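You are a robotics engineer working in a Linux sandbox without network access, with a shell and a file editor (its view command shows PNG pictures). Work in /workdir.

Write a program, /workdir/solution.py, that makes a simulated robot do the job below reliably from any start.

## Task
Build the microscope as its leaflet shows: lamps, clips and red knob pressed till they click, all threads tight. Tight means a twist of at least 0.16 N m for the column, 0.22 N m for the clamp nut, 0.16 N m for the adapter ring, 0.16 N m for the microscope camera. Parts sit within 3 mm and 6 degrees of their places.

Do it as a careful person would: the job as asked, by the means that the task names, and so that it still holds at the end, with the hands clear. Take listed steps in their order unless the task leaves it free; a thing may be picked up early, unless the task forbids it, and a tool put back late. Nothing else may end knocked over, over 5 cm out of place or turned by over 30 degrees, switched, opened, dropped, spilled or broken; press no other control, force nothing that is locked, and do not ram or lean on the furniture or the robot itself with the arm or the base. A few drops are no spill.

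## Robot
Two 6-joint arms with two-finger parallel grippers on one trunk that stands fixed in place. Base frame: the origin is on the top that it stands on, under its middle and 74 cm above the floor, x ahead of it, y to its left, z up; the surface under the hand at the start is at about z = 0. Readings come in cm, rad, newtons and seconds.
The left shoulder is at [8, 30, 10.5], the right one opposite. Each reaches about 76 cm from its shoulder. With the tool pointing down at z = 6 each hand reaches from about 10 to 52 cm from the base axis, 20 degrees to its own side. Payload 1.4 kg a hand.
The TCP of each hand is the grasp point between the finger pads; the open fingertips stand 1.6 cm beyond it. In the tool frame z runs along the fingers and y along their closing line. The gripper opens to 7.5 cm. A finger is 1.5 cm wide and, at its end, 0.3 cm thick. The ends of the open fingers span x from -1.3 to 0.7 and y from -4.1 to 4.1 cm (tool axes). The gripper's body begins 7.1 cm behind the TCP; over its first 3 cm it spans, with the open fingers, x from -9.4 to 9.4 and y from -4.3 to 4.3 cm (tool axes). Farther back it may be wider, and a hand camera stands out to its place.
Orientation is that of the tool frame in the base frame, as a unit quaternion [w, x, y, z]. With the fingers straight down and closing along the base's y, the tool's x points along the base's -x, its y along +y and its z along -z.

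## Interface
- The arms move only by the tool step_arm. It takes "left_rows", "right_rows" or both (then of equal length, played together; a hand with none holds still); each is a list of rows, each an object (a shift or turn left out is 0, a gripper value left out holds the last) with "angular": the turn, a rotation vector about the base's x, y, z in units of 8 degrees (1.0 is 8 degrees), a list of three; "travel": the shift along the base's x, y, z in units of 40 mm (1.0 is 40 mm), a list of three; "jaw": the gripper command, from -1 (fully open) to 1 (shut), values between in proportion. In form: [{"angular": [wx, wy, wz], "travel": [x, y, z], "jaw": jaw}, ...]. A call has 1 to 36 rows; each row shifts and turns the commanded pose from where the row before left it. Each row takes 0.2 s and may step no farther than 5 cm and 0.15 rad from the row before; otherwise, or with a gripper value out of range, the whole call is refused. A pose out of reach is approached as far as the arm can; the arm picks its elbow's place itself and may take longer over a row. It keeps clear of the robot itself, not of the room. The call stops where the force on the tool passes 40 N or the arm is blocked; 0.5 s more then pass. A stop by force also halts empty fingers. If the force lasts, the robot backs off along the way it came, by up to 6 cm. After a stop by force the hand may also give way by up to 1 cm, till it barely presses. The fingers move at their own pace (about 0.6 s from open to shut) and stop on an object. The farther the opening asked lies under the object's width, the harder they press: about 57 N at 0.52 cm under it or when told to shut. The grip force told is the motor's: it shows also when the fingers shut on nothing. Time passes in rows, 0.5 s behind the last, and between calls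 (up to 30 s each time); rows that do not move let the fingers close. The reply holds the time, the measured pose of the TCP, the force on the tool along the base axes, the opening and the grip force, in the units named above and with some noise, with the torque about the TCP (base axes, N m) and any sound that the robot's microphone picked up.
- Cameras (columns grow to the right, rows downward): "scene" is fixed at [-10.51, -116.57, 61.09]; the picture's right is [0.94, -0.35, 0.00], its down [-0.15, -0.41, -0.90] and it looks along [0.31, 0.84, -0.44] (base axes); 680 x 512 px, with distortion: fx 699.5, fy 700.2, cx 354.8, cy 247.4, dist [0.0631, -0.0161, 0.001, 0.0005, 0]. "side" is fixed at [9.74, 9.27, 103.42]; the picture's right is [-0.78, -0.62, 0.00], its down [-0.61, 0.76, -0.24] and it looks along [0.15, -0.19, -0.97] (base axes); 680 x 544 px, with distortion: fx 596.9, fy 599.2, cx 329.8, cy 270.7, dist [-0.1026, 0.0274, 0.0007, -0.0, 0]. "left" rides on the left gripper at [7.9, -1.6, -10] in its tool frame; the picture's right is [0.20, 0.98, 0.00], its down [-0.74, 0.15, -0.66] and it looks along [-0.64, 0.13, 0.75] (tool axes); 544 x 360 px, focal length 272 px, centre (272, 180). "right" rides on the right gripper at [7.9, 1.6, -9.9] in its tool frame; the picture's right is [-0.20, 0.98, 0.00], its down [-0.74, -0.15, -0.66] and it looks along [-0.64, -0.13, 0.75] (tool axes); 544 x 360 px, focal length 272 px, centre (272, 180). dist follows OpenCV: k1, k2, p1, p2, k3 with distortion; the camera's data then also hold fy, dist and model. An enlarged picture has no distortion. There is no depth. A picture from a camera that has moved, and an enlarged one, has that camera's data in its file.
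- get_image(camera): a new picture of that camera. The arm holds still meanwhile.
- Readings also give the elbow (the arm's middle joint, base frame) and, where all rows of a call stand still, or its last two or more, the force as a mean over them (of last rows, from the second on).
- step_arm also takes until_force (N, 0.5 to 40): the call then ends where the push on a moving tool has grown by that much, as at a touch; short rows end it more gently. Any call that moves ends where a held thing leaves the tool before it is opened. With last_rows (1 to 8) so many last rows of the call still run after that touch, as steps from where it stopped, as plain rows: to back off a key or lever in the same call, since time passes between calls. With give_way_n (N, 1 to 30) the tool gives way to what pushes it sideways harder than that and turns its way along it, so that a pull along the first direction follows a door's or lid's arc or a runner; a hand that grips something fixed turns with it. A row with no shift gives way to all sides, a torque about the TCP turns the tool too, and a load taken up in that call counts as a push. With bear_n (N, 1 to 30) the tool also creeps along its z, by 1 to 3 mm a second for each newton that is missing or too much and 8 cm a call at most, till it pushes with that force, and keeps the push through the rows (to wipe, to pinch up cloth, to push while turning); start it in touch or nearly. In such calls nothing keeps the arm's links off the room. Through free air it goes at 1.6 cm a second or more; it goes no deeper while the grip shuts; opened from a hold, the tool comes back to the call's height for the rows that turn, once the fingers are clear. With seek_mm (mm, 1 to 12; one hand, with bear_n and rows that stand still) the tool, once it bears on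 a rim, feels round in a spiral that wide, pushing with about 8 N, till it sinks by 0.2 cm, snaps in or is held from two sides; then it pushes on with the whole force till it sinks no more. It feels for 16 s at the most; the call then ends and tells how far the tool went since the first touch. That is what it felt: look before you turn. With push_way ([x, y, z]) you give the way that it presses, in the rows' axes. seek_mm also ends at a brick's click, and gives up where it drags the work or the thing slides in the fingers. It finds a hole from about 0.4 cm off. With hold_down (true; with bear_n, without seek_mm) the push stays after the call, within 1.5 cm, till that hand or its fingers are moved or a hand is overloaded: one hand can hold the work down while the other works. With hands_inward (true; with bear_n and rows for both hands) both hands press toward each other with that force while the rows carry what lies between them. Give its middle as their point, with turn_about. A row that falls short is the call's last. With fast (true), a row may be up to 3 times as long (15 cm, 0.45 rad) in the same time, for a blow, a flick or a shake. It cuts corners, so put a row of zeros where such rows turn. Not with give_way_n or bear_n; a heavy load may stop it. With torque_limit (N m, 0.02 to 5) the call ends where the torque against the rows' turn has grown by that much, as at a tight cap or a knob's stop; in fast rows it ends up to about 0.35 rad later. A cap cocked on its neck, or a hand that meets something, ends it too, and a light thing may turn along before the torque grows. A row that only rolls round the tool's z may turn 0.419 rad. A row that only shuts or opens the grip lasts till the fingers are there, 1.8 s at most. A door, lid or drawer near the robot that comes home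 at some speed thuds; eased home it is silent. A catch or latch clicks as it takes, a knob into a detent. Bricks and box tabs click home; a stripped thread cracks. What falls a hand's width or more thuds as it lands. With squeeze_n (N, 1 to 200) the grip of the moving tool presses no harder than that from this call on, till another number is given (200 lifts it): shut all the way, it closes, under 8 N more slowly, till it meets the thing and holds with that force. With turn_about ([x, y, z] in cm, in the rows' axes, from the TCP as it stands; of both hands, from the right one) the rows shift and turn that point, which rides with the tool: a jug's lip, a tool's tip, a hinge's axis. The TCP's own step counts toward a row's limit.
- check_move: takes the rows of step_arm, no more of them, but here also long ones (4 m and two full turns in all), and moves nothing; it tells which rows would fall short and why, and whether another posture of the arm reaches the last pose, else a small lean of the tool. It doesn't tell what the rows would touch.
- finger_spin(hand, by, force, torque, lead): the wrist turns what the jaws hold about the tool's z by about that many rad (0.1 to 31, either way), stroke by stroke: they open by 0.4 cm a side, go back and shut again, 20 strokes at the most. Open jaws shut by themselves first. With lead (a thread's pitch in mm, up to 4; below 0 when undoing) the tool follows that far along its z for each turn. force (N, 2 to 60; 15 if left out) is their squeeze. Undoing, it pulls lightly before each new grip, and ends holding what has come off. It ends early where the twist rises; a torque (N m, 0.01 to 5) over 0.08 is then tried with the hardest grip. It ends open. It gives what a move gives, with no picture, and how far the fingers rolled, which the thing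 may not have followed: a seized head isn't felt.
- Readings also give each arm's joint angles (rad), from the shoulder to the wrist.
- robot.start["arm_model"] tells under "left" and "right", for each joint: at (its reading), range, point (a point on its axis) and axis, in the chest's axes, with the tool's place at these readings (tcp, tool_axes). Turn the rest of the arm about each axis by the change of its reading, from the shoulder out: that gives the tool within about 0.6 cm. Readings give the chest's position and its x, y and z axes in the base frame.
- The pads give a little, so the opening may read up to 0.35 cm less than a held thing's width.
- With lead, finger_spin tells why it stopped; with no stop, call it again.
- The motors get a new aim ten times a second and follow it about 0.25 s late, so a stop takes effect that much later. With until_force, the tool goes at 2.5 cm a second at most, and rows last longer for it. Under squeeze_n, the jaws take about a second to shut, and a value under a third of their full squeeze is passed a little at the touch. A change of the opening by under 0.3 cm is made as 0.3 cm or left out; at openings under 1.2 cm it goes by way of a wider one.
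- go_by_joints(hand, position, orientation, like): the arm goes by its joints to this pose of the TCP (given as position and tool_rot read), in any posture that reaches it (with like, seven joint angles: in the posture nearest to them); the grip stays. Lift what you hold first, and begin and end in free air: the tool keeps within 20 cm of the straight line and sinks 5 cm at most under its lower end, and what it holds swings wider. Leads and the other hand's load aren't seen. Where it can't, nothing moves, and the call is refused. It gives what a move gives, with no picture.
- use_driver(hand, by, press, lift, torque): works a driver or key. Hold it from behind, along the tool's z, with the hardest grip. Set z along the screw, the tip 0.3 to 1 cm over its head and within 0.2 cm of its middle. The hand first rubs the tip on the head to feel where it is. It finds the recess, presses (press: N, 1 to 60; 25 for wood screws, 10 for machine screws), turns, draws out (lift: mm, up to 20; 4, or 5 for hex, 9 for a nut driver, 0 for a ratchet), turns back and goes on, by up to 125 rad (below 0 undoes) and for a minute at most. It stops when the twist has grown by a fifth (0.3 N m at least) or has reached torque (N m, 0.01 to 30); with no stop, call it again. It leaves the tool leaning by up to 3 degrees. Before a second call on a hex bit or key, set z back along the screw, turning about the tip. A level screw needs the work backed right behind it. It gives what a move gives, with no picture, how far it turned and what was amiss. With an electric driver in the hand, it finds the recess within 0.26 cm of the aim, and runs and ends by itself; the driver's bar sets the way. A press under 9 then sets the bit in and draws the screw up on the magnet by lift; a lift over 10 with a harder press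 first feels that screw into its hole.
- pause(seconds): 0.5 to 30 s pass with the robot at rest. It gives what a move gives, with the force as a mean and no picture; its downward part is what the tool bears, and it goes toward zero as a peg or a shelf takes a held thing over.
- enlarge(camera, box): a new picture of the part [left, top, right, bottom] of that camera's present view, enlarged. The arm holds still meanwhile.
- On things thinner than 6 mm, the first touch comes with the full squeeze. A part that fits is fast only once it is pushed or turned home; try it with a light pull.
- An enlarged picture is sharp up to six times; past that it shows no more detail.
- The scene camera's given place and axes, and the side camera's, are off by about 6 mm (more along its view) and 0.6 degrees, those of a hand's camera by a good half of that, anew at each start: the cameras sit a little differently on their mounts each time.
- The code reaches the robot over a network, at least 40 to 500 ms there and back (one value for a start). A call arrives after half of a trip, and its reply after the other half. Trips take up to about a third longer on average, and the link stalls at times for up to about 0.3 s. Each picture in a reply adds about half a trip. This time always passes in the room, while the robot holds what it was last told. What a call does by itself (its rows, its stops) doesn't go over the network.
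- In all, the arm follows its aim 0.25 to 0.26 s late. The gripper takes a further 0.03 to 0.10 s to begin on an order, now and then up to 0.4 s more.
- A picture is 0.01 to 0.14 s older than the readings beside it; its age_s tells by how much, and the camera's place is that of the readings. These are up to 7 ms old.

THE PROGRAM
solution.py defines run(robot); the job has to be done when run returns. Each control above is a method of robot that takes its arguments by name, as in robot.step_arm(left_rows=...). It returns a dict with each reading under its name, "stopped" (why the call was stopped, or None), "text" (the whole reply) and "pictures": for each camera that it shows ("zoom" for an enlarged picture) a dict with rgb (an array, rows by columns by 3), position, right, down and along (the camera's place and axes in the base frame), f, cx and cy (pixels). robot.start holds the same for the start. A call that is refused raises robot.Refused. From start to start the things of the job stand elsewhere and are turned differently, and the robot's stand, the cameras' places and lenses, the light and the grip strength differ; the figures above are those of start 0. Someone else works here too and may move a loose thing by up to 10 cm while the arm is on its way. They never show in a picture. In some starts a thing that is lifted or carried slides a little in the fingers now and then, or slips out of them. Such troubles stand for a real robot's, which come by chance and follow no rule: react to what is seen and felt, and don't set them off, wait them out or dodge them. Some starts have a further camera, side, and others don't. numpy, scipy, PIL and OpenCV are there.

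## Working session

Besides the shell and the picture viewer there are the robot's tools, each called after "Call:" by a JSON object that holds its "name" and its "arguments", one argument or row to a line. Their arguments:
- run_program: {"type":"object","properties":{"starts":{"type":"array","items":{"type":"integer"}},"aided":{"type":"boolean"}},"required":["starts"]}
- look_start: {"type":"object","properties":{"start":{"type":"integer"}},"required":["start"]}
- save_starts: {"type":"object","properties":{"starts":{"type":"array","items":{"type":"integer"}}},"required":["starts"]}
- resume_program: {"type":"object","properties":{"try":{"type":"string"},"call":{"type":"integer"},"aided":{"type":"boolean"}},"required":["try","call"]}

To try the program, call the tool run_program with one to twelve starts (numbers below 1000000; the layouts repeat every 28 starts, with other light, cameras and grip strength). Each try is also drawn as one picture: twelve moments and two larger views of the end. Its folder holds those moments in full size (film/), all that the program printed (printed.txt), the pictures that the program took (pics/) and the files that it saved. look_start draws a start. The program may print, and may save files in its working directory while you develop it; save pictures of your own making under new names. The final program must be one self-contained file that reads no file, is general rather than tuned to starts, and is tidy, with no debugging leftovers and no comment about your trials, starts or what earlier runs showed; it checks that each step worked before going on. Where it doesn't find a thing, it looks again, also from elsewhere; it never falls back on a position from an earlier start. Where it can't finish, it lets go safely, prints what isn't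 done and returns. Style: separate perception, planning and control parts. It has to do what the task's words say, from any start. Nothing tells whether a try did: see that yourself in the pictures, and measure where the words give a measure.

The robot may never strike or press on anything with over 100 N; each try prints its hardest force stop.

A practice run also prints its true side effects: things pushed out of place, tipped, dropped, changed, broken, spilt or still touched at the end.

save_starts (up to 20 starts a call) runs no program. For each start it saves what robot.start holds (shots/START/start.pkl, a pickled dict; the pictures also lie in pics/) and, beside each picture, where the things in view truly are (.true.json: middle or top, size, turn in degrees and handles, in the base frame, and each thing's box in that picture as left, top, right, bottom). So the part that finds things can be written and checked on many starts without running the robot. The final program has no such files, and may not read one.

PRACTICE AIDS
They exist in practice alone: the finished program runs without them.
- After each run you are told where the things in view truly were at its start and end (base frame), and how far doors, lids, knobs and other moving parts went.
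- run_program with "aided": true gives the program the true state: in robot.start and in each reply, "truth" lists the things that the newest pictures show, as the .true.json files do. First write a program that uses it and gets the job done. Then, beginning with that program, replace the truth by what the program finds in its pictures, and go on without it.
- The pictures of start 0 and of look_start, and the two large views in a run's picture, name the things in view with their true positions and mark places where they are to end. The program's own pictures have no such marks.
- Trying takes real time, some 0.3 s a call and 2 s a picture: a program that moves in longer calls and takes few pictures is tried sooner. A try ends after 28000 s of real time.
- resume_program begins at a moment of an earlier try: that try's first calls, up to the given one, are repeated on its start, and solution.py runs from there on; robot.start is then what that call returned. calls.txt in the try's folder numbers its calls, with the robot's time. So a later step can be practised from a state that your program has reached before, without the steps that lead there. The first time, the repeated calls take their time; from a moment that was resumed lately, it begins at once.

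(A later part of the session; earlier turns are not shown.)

```bash
cd /workdir; cat src/h_grasp.py src/i_control.py src/j_job.py
```

```text
from g_plan import *

# =====================================================================================
# Planning, part 2: where each part belongs, and how to hold it on its way there.
# =====================================================================================

PAD = np.array([(x, 0, z) for x in np.arange(-2.5, 0.6, 0.1) for z in np.arange(-0.8, 1.45, 0.1)
                if x > -0.57 - 0.86 * (1.44 - z)])
LEANS = np.arange(-35, 91, 7) * DEG


class Grip:
    """Two opposite faces of a part: their distance, the heights they span, and the fingertips' height.

    Flat faces are met with the hand heading along them; round ones (along is None) from any side."""

    def __init__(self, width, span, tip, at=(0, 0), along=None, cost=0.0):
        self.width, self.span, self.tip, self.at, self.along, self.cost = width, span, tip, at, along, cost
        self.opening = min(width + 1.3, OPEN)

    def headings(self):
        return np.arange(0, 360, 12) * DEG if self.along is None else (self.along * DEG, (self.along + 180) * DEG)

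    def tool(self, heading, lean):
        """The tool's pose in the part's frame."""
        turn = tool_turn(heading, lean)
        pad = PAD @ turn.T
        height = pad[:, 2] - pad[:, 2].min() + self.tip
        middle = pad[(height >= self.span[0]) & (height <= self.span[1])].mean(0)
        return pose((*(self.at - middle[:2]), self.tip - pad[:, 2].min()), turn)


class Part:
    """seat is the part's pose on the base and depth its way from first touch to there; slide is how much of that
    way it may go by itself, and lift how far it has to rise out of its holder."""

    def __init__(self, seat, depth, grips, slide=0.0, lift=0.0, any_yaw=True):
        self.seat, self.depth, self.grips, self.slide, self.lift, self.any_yaw = seat, depth, grips, slide, lift, any_yaw


def on_column(z):
    return upright(*COLUMN_AT, z)


def over_stage(z):
    return upright(*STAGE_AT, z)


COLUMN_TOP = 22.6
PARTS = {
    "knob": Part(upright(*KNOB_AT, 2.3), 1.05, [Grip(2.22, (0, 1.55), 0.3)]),
    "plate": Part(over_stage(2.0), 0.33, [Grip(5.98, (0, 0.56), -0.1)], slide=0.5, lift=0.3),
    **{f"clip {i + 1}": Part(upright(*at, 2.95), 0.7, [Grip(1.14, (0.2, 1.15), 0.2)], lift=0.7, any_yaw=False)
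       for i, at in enumerate(CLIPS_AT)},
    **{f"lamp {i + 1}": Part(upright(*at, 3.22), 1.0, [Grip(1.5, (0, 2.3), 0.35)], lift=1.0, any_yaw=False)
       for i, at in enumerate(LAMPS_AT)},
    "column": Part(on_column(2.6), 1.43, [Grip(2.0, (5, 18), z, cost=0.01 * z) for z in (7, 10, 13, 15.5)], lift=2.0),
    "collar": Part(on_column(7.57), COLUMN_TOP - 7.57, [Grip(3.56, (0, 1.18), 0.25)], slide=11),
    "lamp bracket": Part(on_column(8.75), COLUMN_TOP - 8.75,
                         [Grip(2.0, (0, 1.12), 0.25, (0, y), 90) for y in (-3.0, -4.2, -5.2)]
                         + [Grip(3.4, (0, 1.96), 0.25), Grip(6.6, (0, 0.95), 0.2, (0, -ARM_LENGTH), cost=0.5)],
                         slide=10, any_yaw=False),
    "spacer": Part(on_column(10.71), COLUMN_TOP - 10.71, [Grip(3.0, (0, 4.47), z) for z in (1.2, 2.6)], slide=8),
    "ring light": Part(over_stage(9.03), 0.67, [Grip(5.6, (0, 2.19), 0.9)]),
    "focus arm": Part(on_column(15.18), COLUMN_TOP - 15.18,
                      [Grip(3.6, (0, 3.96), z) for z in (0.8, 2.0)] + [Grip(5.2, (0, 2.96), 0.8, (0, -ARM_LENGTH), cost=0.5)],
                      slide=3, any_yaw=False),
    "screen bracket": Part(on_column(19.14), COLUMN_TOP - 19.14,
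                           [Grip(2.3, (0, 1.76), 0.25, (x, 0), 0) for x in (5, 7.5)] + [Grip(3.4, (0, 1.56), 0.25)],
                           any_yaw=False),
    "washer": Part(on_column(20.87), COLUMN_TOP - 20.87, [Grip(3.0, (0, 0.28), -0.3)], slide=0.6, lift=0.5),
    "nut": Part(on_column(21.15), COLUMN_TOP - 21.15, [Grip(3.6, (0.8, 2.1), 0.5)]),
    "lens": Part(over_stage(12.17), 5.97, [Grip(3.42, (6.5, 8.89), 6.75)]),
    "adapter": Part(over_stage(21.06), 0.57, [Grip(3.6, (0, 1.78), 0.25)]),
    "camera": Part(over_stage(22.84), 0.57, [Grip(4.64, (0.95, 4.18), z, along=a) for a in (0, 90) for z in (1.2, 2.2)]),
    "monitor": Part(upright(9.47, COLUMN_AT[1], 19.8), 1.1,
                    [Grip(1.4, (0, 7.15), z, (x, 0), 0) for x in (-3.5, 0, 3.5) for z in (3.5, 5.0)], lift=1.5, any_yaw=False),
}


def least_clearance(room, tools, body, limit=1.0):
    """The least clearance over some tool poses; -1 if one is out of reach."""
    postures = [room.reach(tool) for tool in tools]
    if any(q is None for q in postures):
        return -1.0
    least = limit
    for q in postures:
        least = min(least, room.clearance(q, body, limit))
        if least < 0:
            break
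    return least


def way_out(room, tool, body, length=4.5):
    """The pose at the end of the freest straight way out from a tool pose, or None."""
    here, back = least_clearance(room, [tool], body), -tool[:3, 2]
    best, most = None, 0.0
    for far in (length, 0.6 * length, 1.6 * length):
        for way in (back, EZ, unit(back + EZ), unit(back * (1, 1, 0)), unit(back * (1, 1, 0.3))):
            tools = [shifted(tool, s * way) for s in np.linspace(0, far, 2 + int(far / 0.8))[1:]]
            end = least_clearance(room, tools[-1:], body, 1.6) if way.any() else -1
            if end > most + 0.1 and least_clearance(room, tools, body) > min(here - 0.08, 0.35):
                best, most = tools[-1], end
        if most > 1.2:
            break
    return best if most > 0.5 else None


class Putting:
    """How a held part is brought home: its yaw on the seat, how far it slides by itself, and a cost."""

    def __init__(self, room, name, grip, hold, yaw):
        part, self.yaw, self.cost = PARTS[name], yaw, np.inf
        self.tool = room.belief.place("base") @ part.seat @ upright(0, 0, 0, yaw) @ hold
        shut, ajar = (hand_body(room.hand, round(min(grip.width + more, OPEN), 1)) for more in (0, 0.9))
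        clear = least_clearance(room, [shifted(self.tool, EZ * (part.depth + 1.0))], shut)
        heights = np.linspace(part.depth, 0, 2 + int(part.depth / 0.8)) if part.slide > 1 else (part.depth, part.slide)
        self.slide = np.inf
        for height in heights if clear > 0.15 else ():
            here = least_clearance(room, [shifted(self.tool, EZ * height)], ajar)
            if here < (0.5 if height > part.slide > 1 or self.slide <= part.slide else 0.03):
                break
            self.slide, clear = height, min(clear, here)
        if self.slide <= part.slide:
            room_left = min(joint_room(room.reach(shifted(self.tool, EZ * z))) for z in (self.slide, part.depth + 1.0))
            self.cost = tight_cost(clear) + 0.15 * self.slide + 4 * max(0, 0.2 - room_left)


def tight_cost(clearance):
    return 0.25 / (clearance + 0.1)


def puttings(room, name, grip, hold):
    """The ways to put a part home that is held so (the tool's pose in its frame), the best first."""
    yaws = np.arange(0, 360, 12) * DEG if PARTS[name].any_yaw else [0.0]
    return sorted([p for p in (Putting(room, name, grip, hold, yaw) for yaw in yaws) if p.cost < np.inf],
                  key=lambda p: p.cost)


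class Taking:
    def __init__(self, hand, grip, heading, lean, cost):
        self.hand, self.grip, self.heading, self.lean, self.cost = hand, grip, heading, lean, cost
        self.hold = grip.tool(heading, lean)


def takings(belief, name, hands=tuple(SIDE)):
    """The ways to take a part so that it can be put home, the best first."""
    part, place, found = PARTS[name], belief.place(name), []
    for hand in hands:
        room, later = Room(belief, hand, other_arm=False), Room(belief, hand, [name], other_arm=False)
        for grip in part.grips:
            body = hand_body(hand, round(grip.opening, 1))
            for lean in LEANS:
                onward = None
                for heading in grip.headings():
                    hold = grip.tool(heading, lean)
                    tools = [place @ hold, shifted(place @ hold, EZ * (part.lift + 1.5))]
                    clear = least_clearance(room, tools[:1], body, 0.6) if room.reach(tools[1]) is not None else -1
                    if clear < 0.1:
                        continue
                    if onward is None or not part.any_yaw:
                        onward = puttings(later, name, grip, hold)
                    if onward:
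                        cost = (tight_cost(clear) + onward[0].cost + grip.cost + 0.5 * abs(lean - 20 * DEG)
                                + 4 * max(0, 0.2 - joint_room(room.reach(tools[1])))
                                + 0.1 * np.abs(room.reach(tools[0])[4:] - (np.pi / 2, 0)).sum())
                        found.append(Taking(hand, grip, heading, lean, cost))
    return sorted(found, key=lambda taking: taking.cost)
from h_grasp import *

# =====================================================================================
# Control: the arms' moves.  Poses are true ones and are turned into readings here.
# =====================================================================================


def row(a, b):
    return {"travel": ((b[:3, 3] - a[:3, 3]) / 4).tolist(),
            "angular": (rotvec(b[:3, :3] @ a[:3, :3].T) / (8 * DEG)).tolist()}


class Arm:
    def __init__(self, robot, belief, hand):
        self.robot, self.belief, self.hand, self.error = robot, belief, hand, belief.errors[hand]
        self.reply = None
        self.read(robot.start)

    def read(self, reply):
        if self.hand + "_joint angles" in reply:
            self.reply = reply
            self.belief.read_joints(self.hand, np.delete(reply[self.hand + "_joint angles"], 2))
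            self.belief.opening[self.hand] = float(np.clip(reply[self.hand + "_finger_gap"], 0, OPEN))
        return reply

    @property
    def joints(self):
        return self.error.true_joints()

    @property
    def tool(self):
        return self.belief.place(self.hand)

    def as_read(self, q):
        return chain(self.hand, self.error.read_joints(q))[0]

    def send(self, rows, **options):
        for first in range(0, len(rows), 36):
            reply = self.read(self.robot.step_arm(**{self.hand + "_rows": rows[first:first + 36]}, **options))
            if reply["stopped"]:
                break
        return reply

    def follow(self, path, room, body):
        """Go along a path of postures, slowly where there is little room."""
        poses, pace = [chain(self.hand, self.error.q)[0]], 0.8
        for a, b in zip(path, path[1:]):
            length, s = room.sweep(a, b, body), 0.0
            turn = sum(gap(*[chain(self.hand, a + t * (b - a))[0] for t in ts])[1] for ts in ((0, 0.5), (0.5, 1)))
            while s < 1:
                clear = room.clearance(a + s * (b - a), body, 4.0)
                pace = np.clip(min(pace + 1.0, 0.7 + 0.9 * clear, 1.0 + 0.6 * (1 - s) * length), 0.8, 4.0)
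                s = min(1.0, s + min(pace / length, 0.12 / (turn + 1e-6)))
                poses.append(self.as_read(a + s * (b - a)))
        return self.send(rows_through(poses))

    def go(self, goal, room=None):
        """Go to a posture by a free path."""
        room = room or Room(self.belief, self.hand)
        body = room.body()
        reply = self.follow(room.path(self.joints, goal, body), room, body)
        if reply["stopped"]:
            raise Trouble(f"the {self.hand} arm was stopped on its way: {reply['stopped']}")

    def line(self, *tools, step=1.0, **options):
        """Go straight through some tool poses."""
        poses = [chain(self.hand, self.error.q)[0]]
        for tool in tools:
            q = joints_for(self.hand, tool)
            if q is None:
                raise Trouble(f"out of the {self.hand} arm's reach")
            poses.append(self.as_read(q))
        return self.send(rows_through(poses, step, 0.08 * step), **options)

    def settle(self, tool, within=0.08, tries=4):
        """Go to a pose and make up for what the soft joints leave over."""
        for _ in range(tries):
            self.line(tool, step=0.7)
            distance, angle = gap(self.tool, tool)
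            if distance < within and angle < 0.8 * DEG:
                break

    def open(self, opening):
        if abs(opening - self.belief.opening[self.hand]) > 0.15:
            self.send([{"jaw": float(np.clip(1 - 2 * opening / OPEN, -1, 1))}])

    def shut(self, force=200):
        self.send([{"jaw": 1.0}], squeeze_n=force)
        return self.belief.opening[self.hand]


def rows_through(poses, step=4.8, turn=0.145):
    rows = []
    for a, b in zip(poses, poses[1:]):
        distance, angle = gap(a, b)
        count = int(max(distance / step, angle / min(turn, 0.145))) + 1
        rows += [row(a, blend(a, b, 1 / count)) for _ in range(count)]
    return rows
from i_control import *

# =====================================================================================
# The job.
# =====================================================================================

UNSURVEYED = [(Shape(box((11, 50), (-55, 36), (0, 9.7), BLACK), box((31, 50), (-43, -22), (9, 21), BLACK)), np.eye(4))]
SURVEY = (("left", (33, -9), 1.0), ("left", (38, 12), 1.0), ("left", (20, 8), 1.0), ("left", (22, 26), 1.0),
          ("left", (30, -8), 0.6), ("right", (33, -13), 1.0), ("right", (32, -27), 1.0), ("right", (34, -42), 1.0))


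def log(*words):
    pass


def rest_pose(hand):
    return pose(arm_foot(hand) + (19, 5 * SIDE[hand], 21), tool_turn(15 * DEG * SIDE[hand], 24 * DEG))


def corners_of(belief, name):
    skin = shape_of(name).skin(1.0)
    return apply(belief.place(name), skin[thinned(len(skin), 60)])


class Builder:
    def __init__(self, robot, belief=None):
        self.robot, self.belief = robot, belief or Belief()
        self.eyes = Eyes(robot, self.belief)
        self.arms = {hand: Arm(robot, self.belief, hand) for hand in SIDE}

    def room(self, hand, **options):
        unseen = [] if all(self.belief.knows(name) for name in ON_TABLE) else UNSURVEYED
        return Room(self.belief, hand, extra=unseen, **options)

    def rise(self, arm):
        """Up from the start pose, straight at first, leaning out as the wrist needs it."""
        tool = arm.tool
        across = np.cross(EZ, unit((tool[:3, 3] - arm_foot(arm.hand)) * (1, 1, 0)))
        stages = [(tool[2, 3] + 2.5, 3), (18, 13)] + [(25.5, 29)] * (arm.hand == "right")
        raised = [(shifted(tool, EZ * (z - tool[2, 3])), lean) for z, lean in stages]
        arm.line(*[turned(t, -across * lean * DEG, t[:3, 3]) for t, lean in raised], step=1.5)

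    def park(self, hand):
        self.arms[hand].go(joints_for(hand, rest_pose(hand)), self.room(hand))

    def go(self, hand, q, later=()):
        """Move one arm, and first the other one out of its way, also for the tool poses that come later."""
        arm, body = self.arms[hand], self.room(hand).body()
        stops = [q] + [joints_for(hand, tool) for tool in later]
        crowded, alone = self.room(hand), self.room(hand, other_arm=False)
        if any(crowded.clearance(s, body) < alone.clearance(s, body) or self.arms_apart(hand, s) < 3 for s in stops):
            self.park(OTHER[hand])
        try:
            arm.go(q, self.room(hand))
        except Trouble:
            self.park(OTHER[hand])
            arm.go(q, self.room(hand))

    def arms_apart(self, hand, q):
        points = apply(chain(hand, q)[0], hand_body(hand, OPEN).points)
        return min(shape.distance(place, points, 5.0) for shape, place in self.belief.arm_things(OTHER[hand]))

    def look_round(self, hand, sure=0.62):
        view = self.eyes.picture(hand)
        self.eyes.measure_fingers(view)
        self.eyes.measure_all(view)
        for name in ON_TABLE:
            if not self.belief.knows(name) and (name == "base" or self.belief.knows("base")):
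                if self.eyes.search(view, name, sure=sure - 0.15 * (name == "tray")) and name == "tray":
                    self.eyes.measure_all(view)

    def survey(self):
        for arm in self.arms.values():
            self.rise(arm)
        for hand, spot, steepness in SURVEY:
            self.go(hand, viewpoint(self.room(hand), [(*spot, 0)], 30, lambda way: 4 * abs(steepness - way[2])))
            self.look_round(hand)
        for attempt in range(3):
            for name in ON_TABLE:
                if not self.belief.knows(name) and name in self.eyes.hints:
                    spot = self.eyes.hints.pop(name)[1]
                    hand = "left" if spot[1] > -5 else "right"
                    log("hint", name, spot)
                    self.go(hand, viewpoint(self.room(hand), [spot], 20 + shape_of(name).reach,
                                            lambda way: 4 * abs(1 - 0.15 * attempt - way[2])))
                    self.look_round(hand, 0.55)

    def inspect(self, hand, name, also=()):
        """Measure a thing, and maybe others, in an enlarged picture."""
        view = self.eyes.close_up(hand, corners_of(self.belief, name))
        for other in also:
            self.eyes.measure(view, other)
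        return self.eyes.measure(view, name)

    def take(self, name, taking):
        belief, hand, grip = self.belief, taking.hand, taking.grip
        arm = self.arms[hand]
        tool = belief.place(name) @ taking.hold
        hover = way_out(self.room(hand, other_arm=False), tool, hand_body(hand, round(grip.opening, 1)))
        arm.open(grip.opening)
        self.go(hand, joints_for(hand, hover), [tool])
        offset = hover[:3, 3] - tool[:3, 3]
        belief.loosen(name, in_plane(belief.place(name), 0.15, 0 if PARTS[name].any_yaw else 1.5))
        self.eyes.measure_all(self.eyes.picture(hand))
        if not self.inspect(hand, name).sound:
            raise Trouble(f"{name} is not where it was")
        arm.line(shifted(belief.place(name) @ taking.hold, 0.5 * offset))
        self.inspect(hand, name)
        arm.settle(belief.place(name) @ taking.hold, 0.12, 3)
        log("at grasp", untwist(inv(belief.place(name) @ taking.hold) @ arm.tool))
        width = arm.shut()
        log("width", width, grip.width)
        belief.hang(name, hand + " fingers")
        local = belief.local[name]
        middle = apply(local, (*grip.at, grip.tip + 0.5))
        belief.put(name, shifted(local, -EY * middle[1]), spread(0.12, (2.5, 2.5, 0 if PARTS[name].any_yaw else 4)), hand + " fingers")
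        arm.line(shifted(arm.tool, EZ * (PARTS[name].lift + 1.5)), step=0.6)
        self.inspect(hand, name)
        log("in hand", untwist(inv(inv(taking.hold)) @ belief.local[name]))

    def watch(self, hand, name, points):
        """Bring a hand's camera to where it sees some points across the other camera's line of sight."""
        belief = self.belief
        first = unit(belief.place(OTHER[hand] + " eye")[:3, 3] - np.mean(points, axis=0))
        things = belief.things([name]) + belief.arm_things(OTHER[hand])
        q = viewpoint(self.room(hand), points, 20, lambda way: 3 * abs(way @ first) ** 2 + 2 * abs(way[2] - 0.4), things)
        if effort(q, self.arms[hand].joints) > 3:
            self.arms[hand].go(q)

    def bring(self, name, taking):
        belief, hand, part = self.belief, taking.hand, PARTS[name]
        arm = self.arms[hand]
        hold = lambda: inv(belief.place(name)) @ arm.tool
        putting = puttings(self.room(hand, other_arm=False), name, taking.grip, hold())[0]
        seat = lambda z: belief.place("base") @ part.seat @ upright(0, 0, z, putting.yaw)
        self.go(hand, joints_for(hand, seat(part.depth + 1.0) @ hold()), [putting.tool])
        miss = lambda: untwist(inv(seat(0)) @ belief.place(name)) * (1, 1, 1, 57, 57, 57)
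        belief.loosen(name, spread(0.05, 1))
        self.eyes.measure(self.eyes.picture(hand), "base")
        self.inspect(hand, name, ["base"])
        log("own", miss(), np.sqrt(np.diag(belief.doubt(name, "base"))))
        self.watch(OTHER[hand], name, corners_of(belief, name))
        self.eyes.measure(self.eyes.picture(OTHER[hand]), "base")
        self.inspect(OTHER[hand], name, ["base"])
        log("both", miss(), np.sqrt(np.diag(belief.doubt(name, "base"))))
        for _ in range(5):
            arm.line(seat(part.depth + 0.35) @ hold())
            log("moved", miss())
            for eye in SIDE:
                self.inspect(eye, name, ["base"])
            log("seen", miss())
            if np.hypot(*miss()[:2]) < 0.07:
                break
        return seat, hold, miss
```

```bash
cd /workdir; cat dev/devrun.py dev/ov.py dev/rec.py dev/show.py dev/fake.py; cat runs/011_start0/log.txt | head -150; ls runs/011_start0
```

```text
"""dev only: logging, overlays, checkpoints"""
import sys,os,time,pickle,traceback; sys.path[:0]=['/workdir/dev','/workdir/src']
from rec import Rec
import j_job, f_find
from j_job import *
np.set_printoptions(suppress=True,precision=2,linewidth=200)
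class D: pass
def log(*w):
    D.f.write(f'{D.rec.n-1+D.n0} '+' '.join('%.2f'%x if isinstance(x,float) else str(x) for x in w)+'\n'); D.f.flush()
def overlay(eyes,view,name,fit):
    view.dev=getattr(view,'dev',[]); sh=shape_of(name)
    o=Outline(view,sh,fit.place,eyes.belief.things([name]),300) if fit.count else None
    if o is not None and len(o.points):
        px=view.project(apply(fit.place,o.points)); D.rec.note(n=view.n,name=name,px=px.astype(np.float32),ok=np.abs(o.match(px,2*fit.tolerance))<fit.tolerance)
def start(robot,n0=0):
    D.rec=Rec(robot); D.f=open('log.txt','w'); D.n0=n0
    for m in list(sys.modules.values()):
        if getattr(m,'__file__',None) and '/workdir/src/' in m.__file__: m.log=log
    om,ov=Eyes.measure,Eyes.view
    def view(s,*a):
        v=ov(s,*a); v.n=D.rec.n-1; return v
    def measure(s,v,name,*a,**k):
        f=om(s,v,name,*a,**k)
        if f.count: log('   fit',v.hand[0],name,f.count,'%.2f/%.1f'%(f.share,f.surprise),'' if f.sound else 'BAD'); overlay(s,v,name,f)
        return f
    Eyes.view,Eyes.measure=view,measure
    return D.rec
def save(b,tag,**kw):
    pickle.dump(dict(belief=b.belief,call=D.rec.n-1+D.n0,**kw),open(f'state_{tag}.pkl','wb')); log('SAVED',tag)
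"""python dev/ov.py RUN n n n : pictures with fit overlays -> v/a.png"""
import sys,glob; sys.path[:0]=['/workdir/dev','/workdir']
from rec import *
from mont import mont
d=sorted(glob.glob('/workdir/runs/'+sys.argv[1]+'*'))[-1]; L=load(d); n0=int(open(d+'/log.txt').readline().split()[0]) if 0 else 0
import os
if os.path.exists(d+'/n0'): n0=int(open(d+'/n0').read())
ims=[]; labs=[]; plain='-p' in sys.argv
for n in [int(a)-n0 for a in sys.argv[2:] if a[0]!='-']:
    im=cv2.imread(glob.glob(f'{d}/im/{n:04d}_*')[0]); im=(255*(im/255.)**.85).astype(np.uint8)
    for e in L:
        if e[1]=='note' and e[2].get('n')==n and not plain:
            for p,ok in zip(e[2]['px'],e[2]['ok']): cv2.circle(im,tuple((p*16).round().astype(int).tolist()),10,(0,255,0) if ok else (255,0,255),-1,cv2.LINE_AA,4)
    ims.append(im); labs.append(str(n+n0))
cv2.imwrite('/workdir/v/a.png',mont(ims,min(3,len(ims)) if len(ims)!=4 else 2,1,labs))
"""dev only: record every call"""
import pickle, time, numpy as np, cv2, os
class Rec:
    def __init__(s, robot):
        s._r=robot; s.start=robot.start; s.Refused=robot.Refused; s.f=open('rec.pkl','wb'); s.n=0
        os.makedirs('im',exist_ok=True); s._save('start',{},robot.start)
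    def _save(s,name,kw,r):
        d=dict(r); d['pictures']={}
        for c,p in r.get('pictures',{}).items():
            p=dict(p); fn=f'im/{s.n:04d}_{c}.jpg'; cv2.imwrite(fn,p.pop('rgb')[:,:,::-1],[cv2.IMWRITE_JPEG_QUALITY,98,cv2.IMWRITE_JPEG_SAMPLING_FACTOR,cv2.IMWRITE_JPEG_SAMPLING_FACTOR_444]); p['file']=fn; d['pictures'][c]=p
        pickle.dump((s.n,name,kw,d),s.f); s.f.flush(); s.n+=1
    def note(s,**kw):
        pickle.dump((s.n,'note',kw,{}),s.f); s.f.flush()
    def __getattr__(s,name):
        f=getattr(s._r,name)
        def g(**kw):
            r=f(**kw); s._save(name,kw,r); return r
        return g
def load(d):
    out=[]
    with open(d+'/rec.pkl','rb') as f:
        while True:
            try: e=pickle.load(f)
            except EOFError: break
            for p in e[3].get('pictures',{}).values(): p['file']=d+'/'+p['file']
            out.append(e)
    return out
def pic(p):
    p=dict(p); p['rgb']=cv2.imread(p['file'])[:,:,::-1].copy(); return p
import sys,time,pickle,json,glob; sys.path[:0]=['/workdir','/workdir/dev','/workdir/src']
from rec import *
from f_find import *
from mont import mont
np.set_printoptions(suppress=True,precision=2,linewidth=200)
NAMES={'base':'microscope base','knob':'dimmer knob','spacer':'spacer tube','lens':'zoom lens'}
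def truth(n):
    T={}
    for f in glob.glob(f'shots/{n}/pics/*.true.json'):
        for t in json.load(open(f))['things']: T[t['name']]=t
    return T
def draw(v,things,scale=1):
    im=cv2.resize(v.rgb[:,:,::-1].copy(),None,fx=scale,fy=scale,interpolation=cv2.INTER_CUBIC)
    for i,(sh,pl) in enumerate(things):
        o=Outline(v,sh,pl,[t for j,t in enumerate(things) if j!=i],most=600)
        if not len(o.points): continue
        px=v.project(apply(pl,o.points)); d=o.match(px,2)
        for p,e in zip(px,d): cv2.circle(im,tuple((((p+.5)*scale-.5)*16).round().astype(int).tolist()),12,(0,255,0) if abs(e)<1 else (255,0,255),-1,cv2.LINE_AA,4)
    return im
"""dev only: a robot that just goes where it is told"""
import sys,pickle; sys.path.insert(0,'/workdir/src')
from a_geometry import *
class Fake:
    class Refused(Exception): pass
    def __init__(s,n):
        s.start=pickle.load(open(f'/workdir/shots/{n}/start.pkl','rb')); s.t=0; s.g={h:7.5 for h in SIDE}
        s.T={h:chain(h,np.delete(s.start[h+'_joint angles'],2))[0] for h in SIDE}
    def rep(s):
        r=dict(s.start,time=s.t,stopped=None,pictures={})
        for h in SIDE:
            q=joints_for(h,s.T[h]); r[h+'_joint angles']=np.insert(q,2,0); r[h+'_finger_gap']=s.g[h]
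            if joint_room(q)<0: print('LIMIT',h,q)
        return r
    def step_arm(s,**kw):
        for h in SIDE:
            for w in kw.get(h+'_rows',[]):
                t=np.array(w.get('travel',[0,0,0]))*4; a=np.array(w.get('angular',[0,0,0]))*8*DEG
                assert np.linalg.norm(t)<=5 and np.linalg.norm(a)<=.15
                s.T[h]=pose(s.T[h][:3,3]+t,rot(a)@s.T[h][:3,:3]); s.t+=.2
                if 'jaw' in w: s.g[h]=3.75*(1-w['jaw'])
        s.t+=.6; return s.rep()
    def get_image(s,camera): return dict(pictures={camera:s.start['pictures'][camera]})
6    fit l collar 82 0.94/1.3 
8    fit l camera 129 0.84/2.3 
8    fit l spacer 81 0.99/1.5 
8    fit l collar 74 0.97/1.2 
10    fit l base 39 0.79/1.0 
10    fit l lamp bracket 208 0.95/1.6 
10    fit l lens 184 0.82/1.1 
10    fit l adapter 87 0.93/0.8 
10    fit l knob 46 0.96/0.3 
12    fit l base 300 0.90/1.7 
14    fit r base 300 0.97/2.5 
14    fit r screen bracket 197 0.94/0.8 
14    fit r focus arm 255 0.97/1.4 
14    fit r lamp bracket 99 0.92/0.6 
14    fit r lens 113 0.87/1.9 
16    fit r base 300 0.95/2.1 
16    fit r focus arm 300 0.94/1.1 
16    fit r lamp bracket 86 1.00/1.5 
16    fit r tray 162 0.98/0.8 
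16    fit r base 300 0.95/1.1 
16    fit r focus arm 300 0.93/0.5 
16    fit r lamp bracket 86 1.00/0.8 
16    fit r lamp 1 86 0.85/1.1 
16    fit r lamp 2 27 1.00/1.0 
16    fit r plate 58 1.00/0.3 
16    fit r washer 62 0.94/0.5 
18    fit r tray 182 0.96/3.6 
18    fit r column 121 0.91/1.4 
18    fit r monitor 300 0.79/0.6 
18    fit r lamp 1 72 0.78/1.0 
18    fit r lamp 2 74 0.76/0.8 
18    fit r ring light 52 0.98/1.6 
18    fit r plate 81 1.00/0.9 
18    fit r clip 1 65 0.80/0.2 
18    fit r clip 2 70 0.89/0.5 
18    fit r washer 58 0.45/0.2 BAD
18 missing []
18 SAVED survey
18 TAKE knob right 28.00
22    fit r screen bracket 90 0.92/1.0 
22    fit r lens 125 0.93/3.5 
22    fit r spacer 187 0.97/2.0 
22    fit r adapter 102 0.91/0.8 
22    fit r nut 75 0.92/1.2 
22    fit r knob 76 0.99/0.3 
23    fit r knob 300 0.99/1.7 
25    fit r knob 300 0.98/4.7 
28 at grasp [-0.06  0.05  0.1  -0.   -0.    0.  ]
29 width 2.06 2.22
31    fit r knob 238 0.81/1.4 
31 in hand [-0.03 -0.06  0.02  0.    0.    0.  ]
33    fit r base 300 0.89/3.1 
34    fit r base 300 0.76/2.3 
34    fit r knob 241 0.80/1.5 
34 own [-0.12  0.32  2.52  1.54 -0.41  0.52] [0.05 0.07 0.05 0.01 0.01 0.02]
36    fit l base 300 0.77/2.3 
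37    fit l base 199 0.92/0.9 
37    fit l knob 130 0.65/2.8 
37 both [-0.1   0.33  2.55  1.56 -0.42  0.55] [0.02 0.02 0.02 0.01 0.01 0.02]
38 moved [ 0.16 -0.19  1.68  0.19 -0.49 -0.02]
39    fit l base 300 0.80/0.5 
39    fit l knob 145 0.75/1.0 
40    fit r base 300 0.69/4.1 
40    fit r knob 241 0.79/1.2 
40 seen [ 0.2  -0.2   1.69 -0.03 -0.61 -0.12]
41 moved [ 0.02 -0.01  1.33 -0.15  0.06 -0.03]
42    fit l base 300 0.81/0.7 
42    fit l knob 146 0.66/1.5 
43    fit r base 300 0.77/3.3 
43    fit r knob 243 0.86/1.0 
43 seen [ 0.07 -0.03  1.33 -0.5  -0.01 -0.06]
44 moved [ 0.03 -0.01  1.22 -0.34  0.08 -0.18]
45    fit l base 300 0.82/1.2 
45    fit l knob 151 0.66/1.3 
46    fit r base 300 0.77/2.5 
46    fit r knob 243 0.88/0.7 
46 seen [ 0.05 -0.03  1.22 -0.54  0.09 -0.18]
46 SAVED knob
47 None 81.30 [-0.08  0.02  0.87 -0.11  0.2  -0.07] [0.8, -0.7, 0.1] ['left_position: [33.11, -1.75, 10.22]', 'left_tool_rot: [0.303, 0.686, 0.522, -0.406]', 'left_ft_force: [-0.1, 0.4, 0.2]', 'left_ft_torque: [0.05, 0.04, 0.03]', 'left_finger_gap: 7.49', 'left_finger_force: 0.1', 'left_joint angles: [0.576, 0.262, 0.0, 1.843, 0.55, 0.581, -0.997]', 'left_elbow: [13.41, 25.19, 36.0]']
48 None 98.90 [-0.08  0.05  0.14  2.09 -1.15  0.55] [-2.5, -0.4, 9.8] ['left_position: [33.06, -1.74, 10.17]', 'left_tool_rot: [0.303, 0.686, 0.523, -0.406]', 'left_ft_force: [0.2, 0.8, 0.6]', 'left_mean force: [0.26, -0.02, 0.32]', 'left_ft_torque: [0.04, 0.0, 0.02]', 'left_finger_gap: 7.49', 'left_finger_force: 0.1', 'left_joint angles: [0.576, 0.262, 0.0, 1.845, 0.55, 0.581, -0.998]', 'left_elbow: [13.41, 25.19, 36.0]', 'the right tool went since the first touch: [-0.06, 0.0, -0.04]']
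49    fit l base 300 0.66/2.1 
49    fit l knob 147 0.69/2.7 
50    fit r base 300 0.78/2.6 
50    fit r knob 242 0.83/0.5 
50 [ 0.03  0.06  0.19  2.09 -1.33  0.47]
51 None 101.50 [ 0.    0.13  0.08  2.65 -1.23 -0.14] [-5.4, -3.3, 20.8] ['left_position: [33.06, -1.74, 10.17]', 'left_tool_rot: [0.303, 0.686, 0.523, -0.406]', 'left_ft_force: [-0.7, -0.1, 1.0]', 'left_mean force: [0.15, 0.23, 0.24]', 'left_ft_torque: [0.01, -0.03, -0.02]', 'left_finger_gap: 7.49', 'left_finger_force: 0.0', 'left_joint angles: [0.576, 0.262, 0.0, 1.845, 0.55, 0.581, -0.998]', 'left_elbow: [13.41, 25.19, 36.0]', 'heard: snap']
52 None 103.70 [ 0.11  0.05 -0.3   2.68 -1.94 -0.04] [-9.2, -4.3, 30.2] ['left_position: [33.05, -1.74, 10.16]', 'left_tool_rot: [0.302, 0.686, 0.522, -0.407]', 'left_ft_force: [0.3, 0.3, 0.0]', 'left_mean force: [0.16, 0.03, 0.21]', 'left_ft_torque: [0.03, -0.01, 0.01]', 'left_finger_gap: 7.49', 'left_finger_force: 0.2', 'left_joint angles: [0.576, 0.262, 0.0, 1.845, 0.55, 0.581, -0.998]', 'left_elbow: [13.41, 25.19, 36.0]']
53    fit l base 300 0.67/2.0 
53    fit l knob 151 0.57/2.9 BAD
54    fit r base 300 0.15/1.9 BAD
54    fit r knob 168 0.68/0.6 
54 [ 0.1   0.04 -0.3   2.6  -1.93 -0.04]
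57    fit l base 300 0.53/1.1 BAD
57    fit l knob 195 0.33/1.4 BAD
58    fit r base 300 0.57/2.1 BAD
58    fit r knob 250 0.53/2.7 BAD
58 END [ 0.03  0.4  -0.6   2.91 -1.79 -0.37]
58 TAKE clip 1 right 21.00
61    fit r tray 191 0.90/2.5 
61    fit r column 237 0.81/2.0 
61    fit r monitor 300 0.78/4.1 
61    fit r lamp 1 85 0.81/2.0 
61    fit r lamp 2 148 0.80/1.4 
61    fit r clip 1 110 0.91/0.3 
61    fit r clip 2 94 0.88/0.6 
62    fit r clip 1 206 0.92/0.7 
64    fit r clip 1 213 0.91/1.1 
67 at grasp [0.11 0.02 0.12 0.   0.   0.  ]
68 width 1.03 1.14
70    fit r clip 1 183 0.31/1.4 BAD
70 in hand [0.   0.01 0.13 0.   0.   0.  ]
73    fit r base 300 0.85/4.1 
74    fit r base 300 0.74/1.6 
74    fit r clip 1 165 0.53/1.3 BAD
74 own [ 0.19  0.42  2.95  1.95 -0.79  0.35] [0.13 0.13 0.13 0.05 0.05 0.07]
76    fit l base 300 0.84/2.3 
77    fit l base 300 0.89/3.8 
77    fit l clip 1 268 0.56/1.0 BAD
77 both [ 0.19  0.42  2.95  1.95 -0.78  0.36] [0.13 0.13 0.13 0.05 0.05 0.07]
78 moved [-0.05 -0.06  1.03 -0.11 -0.31  0.09]
79    fit l base 300 0.62/2.6 
79    fit l clip 1 296 0.49/2.8 BAD
80    fit r base 300 0.78/4.7 
80    fit r clip 1 151 0.42/0.5 BAD
80 seen [-0.08 -0.14  0.92 -0.28 -0.34  0.14]
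81 moved [-0.13 -0.13  0.8  -0.25 -0.19  0.16]
82    fit l base 300 0.69/2.1 
82    fit l clip 1 278 0.60/2.3 BAD
83    fit r base 300 0.70/2.9 
83    fit r clip 1 157 0.44/1.0 BAD
83 seen [-0.15 -0.09  0.82 -0.17 -0.13  0.15]
84 moved [-0.1  -0.08  0.76 -0.26 -0.07  0.17]
85    fit l base 300 0.69/2.1 
85    fit l clip 1 276 0.59/2.2 BAD
86    fit r base 300 0.37/2.7 BAD
86    fit r clip 1 157 0.34/0.6 BAD
86 seen [-0.1  -0.08  0.76 -0.26 -0.07  0.17]
87 moved [-0.07 -0.14  0.97 -0.23  0.02 -0.2 ]
88    fit l base 300 0.65/1.6 
88    fit l clip 1 277 0.51/1.6 BAD
89    fit r base 300 0.73/2.3 
89    fit r clip 1 152 0.39/0.6 BAD
89 seen [-0.03 -0.13  0.96 -0.26 -0.03 -0.25]
90 moved [ 0.01 -0.04  1.2   0.16  0.24 -0.31]
91    fit l base 300 0.66/1.3 
91    fit l clip 1 277 0.58/1.1 BAD
92    fit r base 300 0.70/4.4 
92    fit r clip 1 153 0.39/0.5 BAD
92 seen [-0.01  0.02  1.24  0.29  0.31 -0.32]
92 SAVED clip 1
calls.txt
film
film.png
im
log.txt
pics
printed.txt
rec.pkl
solution.py
state_clip 1.pkl
state_knob.pkl
state_lamp 1.pkl
state_survey.pkl
```

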